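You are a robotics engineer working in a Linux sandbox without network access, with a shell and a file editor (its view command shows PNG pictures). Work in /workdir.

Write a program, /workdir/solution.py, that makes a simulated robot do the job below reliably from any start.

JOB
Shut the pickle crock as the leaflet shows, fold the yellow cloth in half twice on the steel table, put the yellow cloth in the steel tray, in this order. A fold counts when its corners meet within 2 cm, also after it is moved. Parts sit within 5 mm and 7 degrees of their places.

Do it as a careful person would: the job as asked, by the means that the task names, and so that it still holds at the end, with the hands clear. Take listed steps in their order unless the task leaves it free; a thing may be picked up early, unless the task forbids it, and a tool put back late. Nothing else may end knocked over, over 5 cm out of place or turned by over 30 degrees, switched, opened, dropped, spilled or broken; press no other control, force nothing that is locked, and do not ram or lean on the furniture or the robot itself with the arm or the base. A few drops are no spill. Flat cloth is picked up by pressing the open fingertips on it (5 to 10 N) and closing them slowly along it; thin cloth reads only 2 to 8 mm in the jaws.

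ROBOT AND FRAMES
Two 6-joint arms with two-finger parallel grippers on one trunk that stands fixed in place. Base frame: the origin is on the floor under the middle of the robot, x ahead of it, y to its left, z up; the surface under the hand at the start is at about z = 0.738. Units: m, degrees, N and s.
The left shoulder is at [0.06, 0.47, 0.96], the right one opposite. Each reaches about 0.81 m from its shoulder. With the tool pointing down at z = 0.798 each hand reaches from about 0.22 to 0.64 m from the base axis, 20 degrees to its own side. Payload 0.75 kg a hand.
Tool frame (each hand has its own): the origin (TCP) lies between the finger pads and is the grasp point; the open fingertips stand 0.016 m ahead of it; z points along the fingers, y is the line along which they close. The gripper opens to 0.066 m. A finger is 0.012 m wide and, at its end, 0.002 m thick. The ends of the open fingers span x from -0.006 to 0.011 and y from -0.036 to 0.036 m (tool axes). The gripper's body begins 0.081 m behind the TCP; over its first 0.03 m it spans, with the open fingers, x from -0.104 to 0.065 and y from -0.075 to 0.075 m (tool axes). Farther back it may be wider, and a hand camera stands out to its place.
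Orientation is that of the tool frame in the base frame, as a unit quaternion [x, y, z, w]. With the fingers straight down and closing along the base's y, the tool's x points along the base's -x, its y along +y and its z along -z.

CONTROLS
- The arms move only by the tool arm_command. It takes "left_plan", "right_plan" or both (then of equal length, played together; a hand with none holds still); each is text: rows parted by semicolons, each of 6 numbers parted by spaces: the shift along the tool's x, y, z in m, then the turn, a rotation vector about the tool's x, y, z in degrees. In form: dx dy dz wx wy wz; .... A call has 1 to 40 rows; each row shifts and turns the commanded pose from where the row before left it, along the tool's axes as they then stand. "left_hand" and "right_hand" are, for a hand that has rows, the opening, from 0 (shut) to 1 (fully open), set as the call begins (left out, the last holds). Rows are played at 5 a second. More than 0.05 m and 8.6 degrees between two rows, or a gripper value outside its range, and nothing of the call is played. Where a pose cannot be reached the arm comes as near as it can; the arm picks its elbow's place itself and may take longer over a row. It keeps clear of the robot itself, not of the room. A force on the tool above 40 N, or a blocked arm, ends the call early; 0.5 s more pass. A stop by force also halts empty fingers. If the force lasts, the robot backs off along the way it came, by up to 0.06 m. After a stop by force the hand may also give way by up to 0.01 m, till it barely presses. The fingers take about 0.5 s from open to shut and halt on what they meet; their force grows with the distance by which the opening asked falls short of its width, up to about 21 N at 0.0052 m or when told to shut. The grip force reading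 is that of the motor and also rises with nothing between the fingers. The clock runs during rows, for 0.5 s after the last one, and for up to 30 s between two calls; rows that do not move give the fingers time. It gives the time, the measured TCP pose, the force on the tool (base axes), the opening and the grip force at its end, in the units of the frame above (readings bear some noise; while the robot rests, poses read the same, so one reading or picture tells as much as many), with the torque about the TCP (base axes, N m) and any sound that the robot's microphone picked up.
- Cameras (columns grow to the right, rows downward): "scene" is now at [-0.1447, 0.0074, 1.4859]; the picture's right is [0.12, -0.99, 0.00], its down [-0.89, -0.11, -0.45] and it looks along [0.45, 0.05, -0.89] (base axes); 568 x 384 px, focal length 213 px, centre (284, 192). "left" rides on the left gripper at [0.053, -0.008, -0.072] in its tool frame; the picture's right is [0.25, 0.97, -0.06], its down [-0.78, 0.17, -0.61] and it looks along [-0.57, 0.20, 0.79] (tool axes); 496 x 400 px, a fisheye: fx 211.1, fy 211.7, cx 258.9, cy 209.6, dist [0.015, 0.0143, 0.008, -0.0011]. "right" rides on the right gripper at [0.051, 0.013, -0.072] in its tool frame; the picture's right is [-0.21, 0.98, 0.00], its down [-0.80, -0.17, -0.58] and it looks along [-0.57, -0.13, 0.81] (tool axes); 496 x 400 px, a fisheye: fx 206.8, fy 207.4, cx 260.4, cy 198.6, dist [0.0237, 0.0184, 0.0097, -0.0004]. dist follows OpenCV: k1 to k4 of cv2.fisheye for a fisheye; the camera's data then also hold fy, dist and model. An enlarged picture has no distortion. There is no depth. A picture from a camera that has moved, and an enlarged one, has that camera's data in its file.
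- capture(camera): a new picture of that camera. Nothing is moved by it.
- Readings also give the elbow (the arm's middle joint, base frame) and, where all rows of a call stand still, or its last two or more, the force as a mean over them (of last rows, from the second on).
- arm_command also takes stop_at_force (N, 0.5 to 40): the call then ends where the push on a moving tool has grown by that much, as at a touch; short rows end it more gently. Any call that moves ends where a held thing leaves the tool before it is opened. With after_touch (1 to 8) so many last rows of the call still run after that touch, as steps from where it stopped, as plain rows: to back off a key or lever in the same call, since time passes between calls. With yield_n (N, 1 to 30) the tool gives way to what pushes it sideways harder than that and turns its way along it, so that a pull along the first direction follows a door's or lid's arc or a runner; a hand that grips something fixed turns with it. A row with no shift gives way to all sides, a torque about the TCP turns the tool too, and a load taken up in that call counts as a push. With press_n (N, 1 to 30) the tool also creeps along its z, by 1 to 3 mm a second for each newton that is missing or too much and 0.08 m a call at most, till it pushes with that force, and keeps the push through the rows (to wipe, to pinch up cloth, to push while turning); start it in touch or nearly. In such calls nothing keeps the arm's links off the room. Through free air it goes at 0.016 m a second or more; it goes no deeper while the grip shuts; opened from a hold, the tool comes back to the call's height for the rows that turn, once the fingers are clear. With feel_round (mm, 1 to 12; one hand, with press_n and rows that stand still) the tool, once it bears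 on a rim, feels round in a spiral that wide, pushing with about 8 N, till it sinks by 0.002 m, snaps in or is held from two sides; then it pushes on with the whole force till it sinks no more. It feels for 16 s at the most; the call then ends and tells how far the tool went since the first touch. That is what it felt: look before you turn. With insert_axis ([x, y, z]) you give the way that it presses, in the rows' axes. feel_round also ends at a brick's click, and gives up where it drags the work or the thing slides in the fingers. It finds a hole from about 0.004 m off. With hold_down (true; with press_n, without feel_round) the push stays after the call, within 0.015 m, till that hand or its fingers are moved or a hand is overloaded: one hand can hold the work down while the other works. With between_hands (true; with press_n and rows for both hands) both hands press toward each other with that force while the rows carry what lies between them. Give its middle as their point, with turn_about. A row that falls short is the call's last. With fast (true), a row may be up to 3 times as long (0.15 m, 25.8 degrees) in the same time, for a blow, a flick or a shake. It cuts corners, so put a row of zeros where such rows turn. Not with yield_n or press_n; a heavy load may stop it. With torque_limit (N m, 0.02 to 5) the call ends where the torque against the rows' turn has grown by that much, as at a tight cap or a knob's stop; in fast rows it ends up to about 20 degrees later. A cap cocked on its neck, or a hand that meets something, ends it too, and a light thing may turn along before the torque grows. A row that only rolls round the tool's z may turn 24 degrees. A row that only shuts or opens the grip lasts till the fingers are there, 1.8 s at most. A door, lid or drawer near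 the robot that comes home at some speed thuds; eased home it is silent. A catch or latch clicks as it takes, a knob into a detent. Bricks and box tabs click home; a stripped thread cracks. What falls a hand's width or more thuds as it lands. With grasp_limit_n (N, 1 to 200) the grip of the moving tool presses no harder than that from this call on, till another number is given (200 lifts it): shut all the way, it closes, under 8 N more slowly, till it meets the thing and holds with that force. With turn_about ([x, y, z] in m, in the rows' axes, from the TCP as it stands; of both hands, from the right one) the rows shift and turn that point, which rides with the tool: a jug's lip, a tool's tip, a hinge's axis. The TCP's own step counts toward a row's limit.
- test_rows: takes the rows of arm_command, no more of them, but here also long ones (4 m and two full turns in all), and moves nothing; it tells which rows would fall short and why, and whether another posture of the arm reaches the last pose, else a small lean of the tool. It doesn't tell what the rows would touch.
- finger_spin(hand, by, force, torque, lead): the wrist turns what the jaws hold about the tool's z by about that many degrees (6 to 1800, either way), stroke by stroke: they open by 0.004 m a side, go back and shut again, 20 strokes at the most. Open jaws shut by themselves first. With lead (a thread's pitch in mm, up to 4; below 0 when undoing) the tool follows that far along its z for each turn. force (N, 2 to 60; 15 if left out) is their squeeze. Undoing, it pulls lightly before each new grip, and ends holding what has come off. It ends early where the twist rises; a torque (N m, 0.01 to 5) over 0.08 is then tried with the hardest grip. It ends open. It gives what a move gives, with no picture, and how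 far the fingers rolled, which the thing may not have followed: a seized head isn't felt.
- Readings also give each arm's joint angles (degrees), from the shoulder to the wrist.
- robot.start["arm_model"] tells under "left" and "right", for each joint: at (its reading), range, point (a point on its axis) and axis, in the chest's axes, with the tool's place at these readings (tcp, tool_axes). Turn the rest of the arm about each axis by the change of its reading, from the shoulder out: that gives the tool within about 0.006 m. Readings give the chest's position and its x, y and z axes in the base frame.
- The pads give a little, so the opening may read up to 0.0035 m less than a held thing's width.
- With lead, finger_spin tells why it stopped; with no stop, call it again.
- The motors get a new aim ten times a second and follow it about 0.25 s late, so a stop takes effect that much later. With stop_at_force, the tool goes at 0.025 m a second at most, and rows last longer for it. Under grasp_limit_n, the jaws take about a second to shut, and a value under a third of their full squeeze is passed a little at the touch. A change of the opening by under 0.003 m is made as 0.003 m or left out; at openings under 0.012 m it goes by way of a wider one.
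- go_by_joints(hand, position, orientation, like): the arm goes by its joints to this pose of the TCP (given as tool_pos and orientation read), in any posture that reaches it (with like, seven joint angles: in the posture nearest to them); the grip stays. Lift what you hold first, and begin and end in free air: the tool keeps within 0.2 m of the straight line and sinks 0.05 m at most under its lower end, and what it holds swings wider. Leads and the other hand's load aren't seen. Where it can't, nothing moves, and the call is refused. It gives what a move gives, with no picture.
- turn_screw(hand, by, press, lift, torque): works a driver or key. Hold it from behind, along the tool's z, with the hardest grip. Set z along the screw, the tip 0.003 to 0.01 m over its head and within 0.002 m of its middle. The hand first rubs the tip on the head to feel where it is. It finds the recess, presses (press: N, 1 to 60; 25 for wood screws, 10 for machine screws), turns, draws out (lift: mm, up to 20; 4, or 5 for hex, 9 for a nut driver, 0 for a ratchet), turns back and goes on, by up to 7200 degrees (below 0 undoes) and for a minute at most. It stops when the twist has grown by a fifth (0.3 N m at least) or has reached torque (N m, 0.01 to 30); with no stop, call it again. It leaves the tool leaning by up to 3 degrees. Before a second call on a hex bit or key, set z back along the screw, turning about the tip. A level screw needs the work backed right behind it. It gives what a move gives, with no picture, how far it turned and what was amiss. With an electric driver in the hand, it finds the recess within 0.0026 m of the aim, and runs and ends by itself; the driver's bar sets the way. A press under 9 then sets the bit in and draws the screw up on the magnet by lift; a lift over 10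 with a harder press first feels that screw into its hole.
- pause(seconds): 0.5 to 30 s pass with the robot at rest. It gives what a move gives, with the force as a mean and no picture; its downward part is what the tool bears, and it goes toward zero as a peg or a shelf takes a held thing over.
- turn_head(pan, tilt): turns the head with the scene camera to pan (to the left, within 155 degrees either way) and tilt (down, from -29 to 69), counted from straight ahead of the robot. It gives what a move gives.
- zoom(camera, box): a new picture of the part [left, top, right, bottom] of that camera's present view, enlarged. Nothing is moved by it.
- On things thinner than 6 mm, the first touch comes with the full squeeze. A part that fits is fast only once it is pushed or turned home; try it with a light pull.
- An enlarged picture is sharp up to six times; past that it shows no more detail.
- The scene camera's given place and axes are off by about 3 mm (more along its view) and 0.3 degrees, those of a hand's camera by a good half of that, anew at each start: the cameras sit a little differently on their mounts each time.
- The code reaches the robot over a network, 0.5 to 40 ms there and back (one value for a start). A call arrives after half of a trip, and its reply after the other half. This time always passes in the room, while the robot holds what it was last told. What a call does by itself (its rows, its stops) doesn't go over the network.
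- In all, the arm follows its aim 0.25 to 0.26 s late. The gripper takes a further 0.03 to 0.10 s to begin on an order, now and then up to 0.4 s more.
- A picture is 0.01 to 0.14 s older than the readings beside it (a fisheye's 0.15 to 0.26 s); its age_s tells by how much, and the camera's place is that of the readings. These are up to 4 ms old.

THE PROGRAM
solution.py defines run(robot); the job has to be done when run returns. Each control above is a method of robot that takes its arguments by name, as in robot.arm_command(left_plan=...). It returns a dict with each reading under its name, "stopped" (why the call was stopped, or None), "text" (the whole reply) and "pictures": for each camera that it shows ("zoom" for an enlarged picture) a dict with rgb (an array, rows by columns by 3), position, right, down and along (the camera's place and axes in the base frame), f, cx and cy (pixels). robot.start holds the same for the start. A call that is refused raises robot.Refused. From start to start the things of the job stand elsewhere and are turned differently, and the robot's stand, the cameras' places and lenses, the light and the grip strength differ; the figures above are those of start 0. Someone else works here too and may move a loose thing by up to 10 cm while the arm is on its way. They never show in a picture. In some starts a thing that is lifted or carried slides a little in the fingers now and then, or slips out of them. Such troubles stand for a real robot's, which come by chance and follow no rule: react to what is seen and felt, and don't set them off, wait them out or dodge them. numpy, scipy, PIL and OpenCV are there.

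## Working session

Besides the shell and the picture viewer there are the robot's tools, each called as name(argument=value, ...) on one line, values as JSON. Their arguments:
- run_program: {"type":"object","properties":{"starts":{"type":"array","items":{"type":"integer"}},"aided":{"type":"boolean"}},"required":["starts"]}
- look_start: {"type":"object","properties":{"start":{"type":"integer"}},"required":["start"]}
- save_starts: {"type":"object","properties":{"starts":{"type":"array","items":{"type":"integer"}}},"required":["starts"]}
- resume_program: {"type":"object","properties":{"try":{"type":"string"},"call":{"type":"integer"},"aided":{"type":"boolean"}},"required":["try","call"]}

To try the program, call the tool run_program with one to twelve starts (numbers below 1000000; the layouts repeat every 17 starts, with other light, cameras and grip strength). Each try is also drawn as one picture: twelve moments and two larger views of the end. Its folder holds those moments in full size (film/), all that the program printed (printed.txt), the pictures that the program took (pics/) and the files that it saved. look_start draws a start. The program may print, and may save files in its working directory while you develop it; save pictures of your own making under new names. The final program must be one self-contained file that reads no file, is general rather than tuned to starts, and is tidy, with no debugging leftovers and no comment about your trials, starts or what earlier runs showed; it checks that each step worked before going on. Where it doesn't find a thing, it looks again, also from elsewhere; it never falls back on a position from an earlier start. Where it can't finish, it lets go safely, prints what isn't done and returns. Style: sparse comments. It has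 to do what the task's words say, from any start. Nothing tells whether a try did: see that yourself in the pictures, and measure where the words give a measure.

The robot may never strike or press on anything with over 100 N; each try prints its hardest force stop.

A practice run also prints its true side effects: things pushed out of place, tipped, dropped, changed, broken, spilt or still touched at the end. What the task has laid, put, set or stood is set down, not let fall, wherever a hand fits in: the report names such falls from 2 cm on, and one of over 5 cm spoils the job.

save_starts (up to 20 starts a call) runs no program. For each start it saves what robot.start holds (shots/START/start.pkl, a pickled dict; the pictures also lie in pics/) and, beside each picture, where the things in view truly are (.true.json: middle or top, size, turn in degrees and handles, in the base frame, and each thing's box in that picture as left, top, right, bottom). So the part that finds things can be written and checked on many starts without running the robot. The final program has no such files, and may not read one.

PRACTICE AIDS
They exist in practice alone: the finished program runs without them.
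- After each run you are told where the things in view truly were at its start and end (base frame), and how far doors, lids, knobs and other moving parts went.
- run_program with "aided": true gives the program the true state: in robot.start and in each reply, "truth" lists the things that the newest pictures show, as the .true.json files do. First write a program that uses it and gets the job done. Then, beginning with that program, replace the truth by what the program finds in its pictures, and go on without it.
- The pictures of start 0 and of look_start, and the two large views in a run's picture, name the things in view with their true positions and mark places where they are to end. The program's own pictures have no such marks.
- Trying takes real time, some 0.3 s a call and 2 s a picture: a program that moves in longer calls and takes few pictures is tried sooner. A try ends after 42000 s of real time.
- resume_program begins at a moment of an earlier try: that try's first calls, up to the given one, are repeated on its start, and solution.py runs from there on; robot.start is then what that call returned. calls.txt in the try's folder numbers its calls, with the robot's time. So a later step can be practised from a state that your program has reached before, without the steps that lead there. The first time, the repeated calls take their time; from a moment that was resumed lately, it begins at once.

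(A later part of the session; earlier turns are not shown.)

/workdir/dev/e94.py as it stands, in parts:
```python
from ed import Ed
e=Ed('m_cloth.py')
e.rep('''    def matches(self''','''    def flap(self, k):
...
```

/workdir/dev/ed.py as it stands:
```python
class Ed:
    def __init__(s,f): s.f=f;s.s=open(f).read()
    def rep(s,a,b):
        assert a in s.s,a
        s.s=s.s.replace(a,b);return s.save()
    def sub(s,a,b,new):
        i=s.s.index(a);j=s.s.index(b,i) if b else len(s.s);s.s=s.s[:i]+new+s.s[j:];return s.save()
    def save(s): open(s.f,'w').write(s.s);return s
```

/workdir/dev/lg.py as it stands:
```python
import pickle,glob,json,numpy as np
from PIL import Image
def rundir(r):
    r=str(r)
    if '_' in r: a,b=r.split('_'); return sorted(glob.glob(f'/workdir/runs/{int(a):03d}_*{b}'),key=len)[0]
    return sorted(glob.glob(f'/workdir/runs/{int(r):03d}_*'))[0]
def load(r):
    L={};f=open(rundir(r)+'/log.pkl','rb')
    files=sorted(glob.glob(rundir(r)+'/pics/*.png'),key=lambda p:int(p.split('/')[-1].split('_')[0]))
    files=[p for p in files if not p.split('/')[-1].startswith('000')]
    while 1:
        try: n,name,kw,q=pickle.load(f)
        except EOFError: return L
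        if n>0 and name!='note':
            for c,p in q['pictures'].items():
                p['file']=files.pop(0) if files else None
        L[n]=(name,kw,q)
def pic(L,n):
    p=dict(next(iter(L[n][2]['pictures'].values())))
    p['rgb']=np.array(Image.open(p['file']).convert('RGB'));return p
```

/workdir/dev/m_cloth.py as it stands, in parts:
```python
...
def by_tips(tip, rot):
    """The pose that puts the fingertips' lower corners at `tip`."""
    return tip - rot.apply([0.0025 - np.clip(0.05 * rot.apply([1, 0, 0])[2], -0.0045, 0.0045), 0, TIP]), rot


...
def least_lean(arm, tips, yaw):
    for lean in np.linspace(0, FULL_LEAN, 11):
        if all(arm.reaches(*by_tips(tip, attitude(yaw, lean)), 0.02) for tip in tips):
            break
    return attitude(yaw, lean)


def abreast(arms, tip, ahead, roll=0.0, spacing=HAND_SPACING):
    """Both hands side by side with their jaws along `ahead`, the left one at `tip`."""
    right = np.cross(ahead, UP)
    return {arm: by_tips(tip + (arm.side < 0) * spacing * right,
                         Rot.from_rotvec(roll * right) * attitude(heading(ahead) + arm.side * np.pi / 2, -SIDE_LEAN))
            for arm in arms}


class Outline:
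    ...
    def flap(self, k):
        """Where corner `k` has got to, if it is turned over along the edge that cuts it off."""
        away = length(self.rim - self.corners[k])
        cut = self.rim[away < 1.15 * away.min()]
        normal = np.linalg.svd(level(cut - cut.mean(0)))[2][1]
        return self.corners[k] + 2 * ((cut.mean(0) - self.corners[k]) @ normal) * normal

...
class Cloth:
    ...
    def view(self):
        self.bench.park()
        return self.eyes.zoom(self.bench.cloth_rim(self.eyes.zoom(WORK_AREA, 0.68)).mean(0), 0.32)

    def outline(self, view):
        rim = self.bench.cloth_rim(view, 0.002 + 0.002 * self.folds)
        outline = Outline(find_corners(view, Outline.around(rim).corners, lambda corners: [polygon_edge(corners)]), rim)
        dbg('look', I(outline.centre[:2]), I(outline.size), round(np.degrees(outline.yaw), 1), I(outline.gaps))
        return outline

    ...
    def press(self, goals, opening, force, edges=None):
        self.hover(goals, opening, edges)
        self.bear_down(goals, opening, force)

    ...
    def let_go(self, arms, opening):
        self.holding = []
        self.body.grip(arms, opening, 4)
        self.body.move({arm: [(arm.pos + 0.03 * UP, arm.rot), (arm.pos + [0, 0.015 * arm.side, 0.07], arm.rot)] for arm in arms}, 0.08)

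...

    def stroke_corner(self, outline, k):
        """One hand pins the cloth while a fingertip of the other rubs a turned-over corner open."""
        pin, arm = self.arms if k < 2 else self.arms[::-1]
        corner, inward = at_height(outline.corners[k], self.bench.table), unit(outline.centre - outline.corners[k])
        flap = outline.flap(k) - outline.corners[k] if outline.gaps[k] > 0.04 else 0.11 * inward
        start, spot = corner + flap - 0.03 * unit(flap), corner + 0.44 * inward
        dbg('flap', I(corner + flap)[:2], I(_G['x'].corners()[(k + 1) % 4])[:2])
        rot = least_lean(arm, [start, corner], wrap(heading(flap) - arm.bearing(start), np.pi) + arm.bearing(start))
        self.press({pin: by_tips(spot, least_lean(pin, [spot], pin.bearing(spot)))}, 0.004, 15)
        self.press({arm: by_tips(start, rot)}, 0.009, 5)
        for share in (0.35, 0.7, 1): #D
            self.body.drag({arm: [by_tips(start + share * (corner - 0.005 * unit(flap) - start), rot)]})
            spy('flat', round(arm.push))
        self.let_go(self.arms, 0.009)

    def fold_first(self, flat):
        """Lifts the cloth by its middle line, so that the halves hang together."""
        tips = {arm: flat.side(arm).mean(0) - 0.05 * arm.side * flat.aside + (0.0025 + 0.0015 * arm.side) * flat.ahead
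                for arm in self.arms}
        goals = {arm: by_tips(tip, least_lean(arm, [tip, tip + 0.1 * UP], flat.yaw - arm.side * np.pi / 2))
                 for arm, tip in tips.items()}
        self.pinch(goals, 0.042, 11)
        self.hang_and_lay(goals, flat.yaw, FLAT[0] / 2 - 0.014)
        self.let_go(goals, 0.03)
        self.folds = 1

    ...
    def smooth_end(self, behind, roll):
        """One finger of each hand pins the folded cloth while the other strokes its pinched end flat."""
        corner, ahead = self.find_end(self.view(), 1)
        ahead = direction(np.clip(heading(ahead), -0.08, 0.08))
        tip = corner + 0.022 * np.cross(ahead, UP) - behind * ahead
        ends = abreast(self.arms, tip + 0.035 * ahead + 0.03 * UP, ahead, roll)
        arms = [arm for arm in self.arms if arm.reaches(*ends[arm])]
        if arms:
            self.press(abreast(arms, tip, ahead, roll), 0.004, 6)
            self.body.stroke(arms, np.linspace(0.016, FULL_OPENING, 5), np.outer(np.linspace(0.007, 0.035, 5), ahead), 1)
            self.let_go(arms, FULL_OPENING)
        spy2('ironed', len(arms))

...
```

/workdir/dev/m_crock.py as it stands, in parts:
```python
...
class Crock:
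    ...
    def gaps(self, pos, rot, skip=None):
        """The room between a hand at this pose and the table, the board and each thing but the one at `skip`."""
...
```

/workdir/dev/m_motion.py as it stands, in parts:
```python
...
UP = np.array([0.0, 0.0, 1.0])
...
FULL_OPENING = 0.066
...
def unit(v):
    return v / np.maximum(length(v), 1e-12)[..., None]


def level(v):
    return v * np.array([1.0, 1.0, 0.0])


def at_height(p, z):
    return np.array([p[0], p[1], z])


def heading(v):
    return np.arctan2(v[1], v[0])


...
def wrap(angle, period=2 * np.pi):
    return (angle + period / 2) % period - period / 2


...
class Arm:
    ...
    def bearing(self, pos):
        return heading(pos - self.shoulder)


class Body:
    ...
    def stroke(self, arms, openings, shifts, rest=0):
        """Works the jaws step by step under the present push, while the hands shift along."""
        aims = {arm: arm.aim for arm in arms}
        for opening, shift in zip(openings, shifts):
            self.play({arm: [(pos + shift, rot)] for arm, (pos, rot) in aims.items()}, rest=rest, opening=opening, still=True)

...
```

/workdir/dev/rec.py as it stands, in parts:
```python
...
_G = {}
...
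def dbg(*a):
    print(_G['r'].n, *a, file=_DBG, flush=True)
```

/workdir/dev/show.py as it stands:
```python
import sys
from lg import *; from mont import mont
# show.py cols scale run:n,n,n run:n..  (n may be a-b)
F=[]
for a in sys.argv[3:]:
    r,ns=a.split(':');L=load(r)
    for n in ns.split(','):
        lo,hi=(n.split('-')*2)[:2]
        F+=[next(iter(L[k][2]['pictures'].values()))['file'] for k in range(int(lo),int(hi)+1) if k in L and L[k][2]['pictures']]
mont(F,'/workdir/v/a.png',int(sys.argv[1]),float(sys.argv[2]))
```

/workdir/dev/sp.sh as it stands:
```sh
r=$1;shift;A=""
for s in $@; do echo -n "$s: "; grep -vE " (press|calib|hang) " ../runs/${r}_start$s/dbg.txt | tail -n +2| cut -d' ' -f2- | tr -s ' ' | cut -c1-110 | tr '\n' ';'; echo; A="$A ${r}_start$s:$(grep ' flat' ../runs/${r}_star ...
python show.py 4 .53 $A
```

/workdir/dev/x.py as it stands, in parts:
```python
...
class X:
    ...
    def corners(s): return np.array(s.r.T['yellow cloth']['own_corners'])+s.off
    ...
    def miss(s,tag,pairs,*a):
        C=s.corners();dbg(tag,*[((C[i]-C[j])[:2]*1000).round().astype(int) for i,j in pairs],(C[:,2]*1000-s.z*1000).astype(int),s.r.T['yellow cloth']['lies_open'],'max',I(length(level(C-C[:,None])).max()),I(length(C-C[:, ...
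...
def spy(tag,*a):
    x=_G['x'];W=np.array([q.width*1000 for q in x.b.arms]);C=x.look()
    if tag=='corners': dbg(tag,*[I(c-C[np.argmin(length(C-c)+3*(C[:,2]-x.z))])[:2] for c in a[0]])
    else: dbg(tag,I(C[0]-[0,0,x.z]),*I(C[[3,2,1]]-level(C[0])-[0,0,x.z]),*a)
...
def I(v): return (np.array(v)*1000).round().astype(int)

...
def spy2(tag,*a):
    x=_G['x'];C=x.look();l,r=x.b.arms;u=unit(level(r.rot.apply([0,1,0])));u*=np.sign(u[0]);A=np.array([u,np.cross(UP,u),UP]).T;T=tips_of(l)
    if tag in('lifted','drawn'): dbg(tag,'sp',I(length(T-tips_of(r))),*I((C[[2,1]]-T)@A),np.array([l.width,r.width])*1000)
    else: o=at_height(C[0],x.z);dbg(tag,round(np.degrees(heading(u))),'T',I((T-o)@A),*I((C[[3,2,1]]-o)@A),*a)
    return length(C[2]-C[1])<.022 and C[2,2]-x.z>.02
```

run_program(starts=[52,53], aided=true)

```text
start 52: the program ran to its end; ended at 72 s after 52 calls; force stops 0; side effects: none; picture: runs/083_start52/film.png
truly, at the start (base frame, m): wooden disc middle [0.422, 0.33, 0.776], turned -90.0 degrees; stone ring middle [0.445, 0.195, 0.764], turned -114.0 degrees; stone ring middle [0.554, 0.188, 0.764], turned -104.0 degrees; crock lid middle [0.342, 0.228, 0.776], turned -90.0 degrees; yellow cloth middle [0.468, -0.052, 0.749], its own corners [[0.306, 0.135, 0.748], [0.509, -0.113, 0.749], [0.602, -0.261, 0.748], [0.603, 0.138, 0.749]], 84% lying open; steel table top [0.6, -0.061, 0.747], turned -90.0 degrees; cloth tray top [0.442, -0.417, 0.751], turned -91.0 degrees; crock work board middle [0.446, 0.274, 0.751], turned -90.0 degrees; pickle crock middle [0.549, 0.316, 0.805], turned -90.0 degrees; steel tray middle [0.442, -0.417, 0.758], turned -91.0 degrees
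truly, at the end (base frame, m): wooden disc middle [0.422, 0.33, 0.776], turned -90.0 degrees; stone ring middle [0.445, 0.195, 0.764], turned -114.0 degrees; stone ring middle [0.554, 0.188, 0.764], turned -104.0 degrees; crock lid middle [0.342, 0.228, 0.776], turned -90.0 degrees; yellow cloth middle [0.445, -0.051, 0.749], its own corners [[0.311, 0.136, 0.748], [0.314, -0.23, 0.772], [0.576, -0.239, 0.748], [0.599, 0.144, 0.748]], 90% lying open; steel table top [0.6, -0.061, 0.747], turned -90.0 degrees; cloth tray top [0.442, -0.417, 0.751], turned -91.0 degrees; steel tray middle [0.442, -0.417, 0.758], turned -91.0 degrees; pickle crock middle [0.549, 0.316, 0.805], turned -90.0 degrees; crock work board middle [0.446, 0.274, 0.751], turned -90.0 degrees

start 53: the program ran to its end; ended at 62 s after 47 calls; force stops 0; side effects: none; picture: runs/083_start53/film.png
truly, at the start (base frame, m): wooden disc middle [0.351, 0.365, 0.764], turned -114.0 degrees; stone ring middle [0.422, 0.167, 0.752], turned -15.0 degrees; stone ring middle [0.685, 0.168, 0.744], turned 126.0 degrees; crock lid middle [0.323, 0.223, 0.764], turned -92.0 degrees; yellow cloth middle [0.417, -0.063, 0.739], its own corners [[0.287, 0.134, 0.737], [0.271, -0.264, 0.74], [0.393, -0.135, 0.738], [0.582, 0.124, 0.737]], 87% lying open; steel table top [0.57, -0.075, 0.736], turned -92.0 degrees; cloth tray top [0.421, -0.4, 0.74], turned -85.0 degrees; crock work board middle [0.429, 0.266, 0.74], turned -92.0 degrees; pickle crock middle [0.533, 0.304, 0.793], turned -92.0 degrees; steel tray middle [0.421, -0.4, 0.747], turned -85.0 degrees; pickle crock leaflet middle [0.706, -0.128, 0.869], turned -88.0 degrees
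truly, at the end (base frame, m): wooden disc middle [0.351, 0.365, 0.764], turned -114.0 degrees; stone ring middle [0.422, 0.167, 0.752], turned -15.0 degrees; stone ring middle [0.685, 0.168, 0.744], turned 126.0 degrees; crock lid middle [0.323, 0.223, 0.764], turned -92.0 degrees; yellow cloth middle [0.486, -0.114, 0.738], its own corners [[0.321, 0.064, 0.737], [0.364, -0.279, 0.739], [0.54, -0.248, 0.742], [0.598, 0.076, 0.737]], 75% lying open; steel table top [0.57, -0.075, 0.736], turned -92.0 degrees; cloth tray top [0.421, -0.4, 0.74], turned -85.0 degrees; steel tray middle [0.421, -0.4, 0.747], turned -85.0 degrees; pickle crock middle [0.533, 0.304, 0.793], turned -92.0 degrees; crock work board middle [0.429, 0.266, 0.74], turned -92.0 degrees
```

```bash
cd /workdir/dev; sh sp.sh 083 52 53
```

```text
52: flap [535 -84] [ 506 -107];flat [314 141 1] [283 1 1] [ 266 -389 1] [ 131 -295 1] 6;flat [307 136 1] [291 6 1] [ 260 -384 1] [ 57 -350 1] 4;flat [310 143 1] [288 0 1] [ 263 -376 1] [ 1 -367 25] -2;look [447 -44] [285 378] -1.4 [25 0 5 2];flat [308 142 1] [288 8 1] [ 265 -375 1] [ 3 -366 25];
53: flap [ 410 -131] [ 392 -134];flat [289 130 1] [283 -11 1] [ 147 -287 2] [ 17 -392 2] 8;flat [290 128 1] [280 -16 1] [ 206 -327 4] [ 39 -388 2] 10;flat [291 122 9] [288 -35 1] [ 246 -352 5] [ 63 -376 3] 13;look [ 484 -114] [258 360] 5.2 [28 27 2 11];flat [320 65 1] [277 12 1] [ 219 -312 6] [ 43 -343 3];
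```

View /workdir/v/a.png

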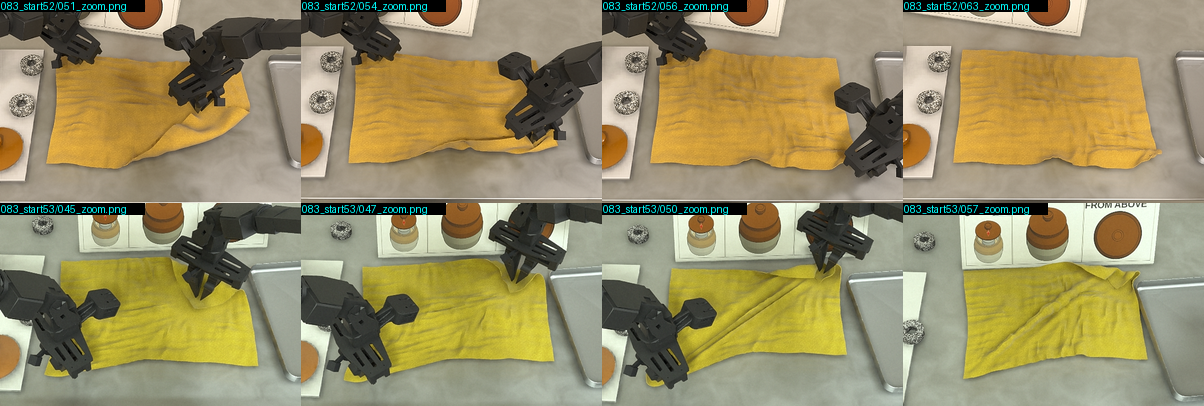

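```bash
cd /workdir/dev; cat > e95.py <<'EOF'
from ed import Ed
e=Ed('m_cloth.py')
e.sub('    def stroke_corner','    def fold_first','''    def spread_jaws(self, goals, ahead):
        """The rear finger of each hand pins the cloth while the front one strokes along it."""
        self.press(goals, 0.004, 6)
        self.body.stroke(goals, np.linspace(0.016, FULL_OPENING, 5), np.outer(np.linspace(0.009, 0.036, 5), ahead), 1)
        self.let_go(goals, FULL_OPENING)

    def roll_back(self, outline):
        """Pushes a turned-over corner back toward its place, so that it leaves the cloth's middle line free."""
        k = outline.gaps.argmax()
        arm, tip = self.arms[int(k < 2)], at_height(outline.flap(k), self.bench.table)
        out = unit(level(outline.corners[k] - tip))
        dbg('flap', I(tip)[:2], I(_G['x'].corners()[(k + 1) % 4])[:2])
        yaw = arm.bearing(tip) + wrap(heading(out) + np.pi / 2 - arm.bearing(tip), np.pi)
        rot = Rot.from_rotvec(0.03 * np.cross(out, UP)) * least_lean(arm, [tip + 0.1 * UP, tip + 0.04 * out], yaw)
        self.spread_jaws({arm: by_tips(tip, rot)}, out)

''')
e.sub("            self.press(abreast(arms, tip, ahead, roll), 0.004, 6)","        spy2('ironed'","            self.spread_jaws(abreast(arms, tip, ahead, roll), ahead)\n")
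EOF
python e95.py; cat > t37.py <<'EOF'
def main(x):
    c=x.c
    for _ in range(5):
        o=c.outline(c.view())
        if o.gaps.max()<.085: break
        c.roll_back(o)
    spy('flat');c.fold_first(o);c.outline(c.view());spy('flat');x.miss('F1',[(3,0),(2,1)])
EOF
./mk t37.py; sed -i "s/grep ' flat'/grep -E ' (flat|hang)'/; s/show.py 4 .53/show.py 3 .6/" sp.sh
```

```text
(no output)
```

run_program(starts=[52,53], aided=true)

```text
start 52: the program ran to its end; ended at 29 s after 26 calls; force stops 0; side effects: none; picture: runs/084_start52/film.png
truly, at the start (base frame, m): wooden disc middle [0.422, 0.33, 0.776], turned -90.0 degrees; stone ring middle [0.445, 0.195, 0.764], turned -114.0 degrees; stone ring middle [0.554, 0.188, 0.764], turned -104.0 degrees; crock lid middle [0.342, 0.228, 0.776], turned -90.0 degrees; yellow cloth middle [0.468, -0.052, 0.749], its own corners [[0.306, 0.135, 0.748], [0.509, -0.113, 0.749], [0.602, -0.261, 0.748], [0.603, 0.138, 0.749]], 84% lying open; steel table top [0.6, -0.061, 0.747], turned -90.0 degrees; cloth tray top [0.442, -0.417, 0.751], turned -91.0 degrees; crock work board middle [0.446, 0.274, 0.751], turned -90.0 degrees; pickle crock middle [0.549, 0.316, 0.805], turned -90.0 degrees; steel tray middle [0.442, -0.417, 0.758], turned -91.0 degrees
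truly, at the end (base frame, m): wooden disc middle [0.422, 0.33, 0.776], turned -90.0 degrees; stone ring middle [0.445, 0.195, 0.764], turned -114.0 degrees; stone ring middle [0.554, 0.188, 0.764], turned -104.0 degrees; crock lid middle [0.342, 0.228, 0.776], turned -90.0 degrees; yellow cloth middle [0.468, -0.052, 0.749], its own corners [[0.306, 0.135, 0.748], [0.509, -0.113, 0.749], [0.602, -0.261, 0.748], [0.603, 0.138, 0.749]], 84% lying open; steel table top [0.6, -0.061, 0.747], turned -90.0 degrees; cloth tray top [0.442, -0.417, 0.751], turned -91.0 degrees; pickle crock leaflet middle [0.78, 0.067, 0.88], turned -102.0 degrees; steel tray middle [0.442, -0.417, 0.758], turned -91.0 degrees; pickle crock middle [0.549, 0.316, 0.805], turned -90.0 degrees; crock work board middle [0.446, 0.274, 0.751], turned -90.0 degrees

start 53: the program ran to its end; ended at 193 s after 135 calls; force stops 0; side effects: none; picture: runs/084_start53/film.png
truly, at the start (base frame, m): wooden disc middle [0.351, 0.365, 0.764], turned -114.0 degrees; stone ring middle [0.422, 0.167, 0.752], turned -15.0 degrees; stone ring middle [0.685, 0.168, 0.744], turned 126.0 degrees; crock lid middle [0.323, 0.223, 0.764], turned -92.0 degrees; yellow cloth middle [0.417, -0.063, 0.739], its own corners [[0.287, 0.134, 0.737], [0.271, -0.264, 0.74], [0.393, -0.135, 0.738], [0.582, 0.124, 0.737]], 87% lying open; steel table top [0.57, -0.075, 0.736], turned -92.0 degrees; cloth tray top [0.421, -0.4, 0.74], turned -85.0 degrees; crock work board middle [0.429, 0.266, 0.74], turned -92.0 degrees; pickle crock middle [0.533, 0.304, 0.793], turned -92.0 degrees; steel tray middle [0.421, -0.4, 0.747], turned -85.0 degrees; pickle crock leaflet middle [0.706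, -0.128, 0.869], turned -88.0 degrees
truly, at the end (base frame, m): wooden disc middle [0.351, 0.365, 0.764], turned -114.0 degrees; stone ring middle [0.422, 0.167, 0.752], turned -15.0 degrees; stone ring middle [0.685, 0.168, 0.744], turned 126.0 degrees; crock lid middle [0.323, 0.223, 0.764], turned -92.0 degrees; yellow cloth middle [0.396, -0.058, 0.738], its own corners [[0.336, 0.121, 0.737], [0.364, -0.262, 0.738], [0.302, -0.228, 0.737], [0.364, 0.155, 0.737]], 53% lying open; steel table top [0.57, -0.075, 0.736], turned -92.0 degrees; cloth tray top [0.421, -0.4, 0.74], turned -85.0 degrees; steel tray middle [0.421, -0.4, 0.747], turned -85.0 degrees; pickle crock middle [0.533, 0.304, 0.793], turned -92.0 degrees; crock work board middle [0.429, 0.266, 0.74], turned -92.0 degrees
```

```bash
cd /workdir/dev; sh sp.sh 084 52 53
```

```text
52: flap [535 -84] [ 506 -107];STOP ['right hand out of reach, approached as far as the arm can: row 19 (row 19: joint 2 at its end (1 is at ;send:202 < play:221 < move:224 < hover:1059 < press:1071 < spread_jaws:1181 < roll_back:1193 < main:1438 < run;
53: flap [ 409 -132] [ 392 -134];look [426 -62] [296 385] -1.0 [ 5 96 1 7];flap [ 413 -129] [ 389 -131];look [424 -61] [296 384] -1.5 [ 5 96 1 7];flap [ 405 -133] [ 384 -131];look [423 -58] [296 379] -1.4 [10 93 1 7];flap [ 405 -128] [ 381 -129];look [419 -58] [294 380] -2.5 [ 8 94 1 8];flap [ 390 -140] [ 374 -130];flat [283 128 1] [296 -6 1] [ 131 -287 2] [ 10 -395 2];pinch [2.1 1.8] [ 2 12];look [387 -59] [165 408] -5.6 [44 1 5 37];flat [335 122 1] [28 34 1] [ -34 -349 1] [ 28 -383 2];F1 [28 34] [-62 34] [1 2 1 1] 0.53 max 417 417;Traceback (most recent call last):
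  File "/workdir/dev/show.py", line 9, in <module>
    F+=[next(iter(L[k][2]['pictures'].values()))['file'] for k in range(int(lo),int(hi)+1) if k in L and L[k][2]['pictures']]
                                                                        ~~~^^^^
ValueError: invalid literal for int() with base 10: ''
```

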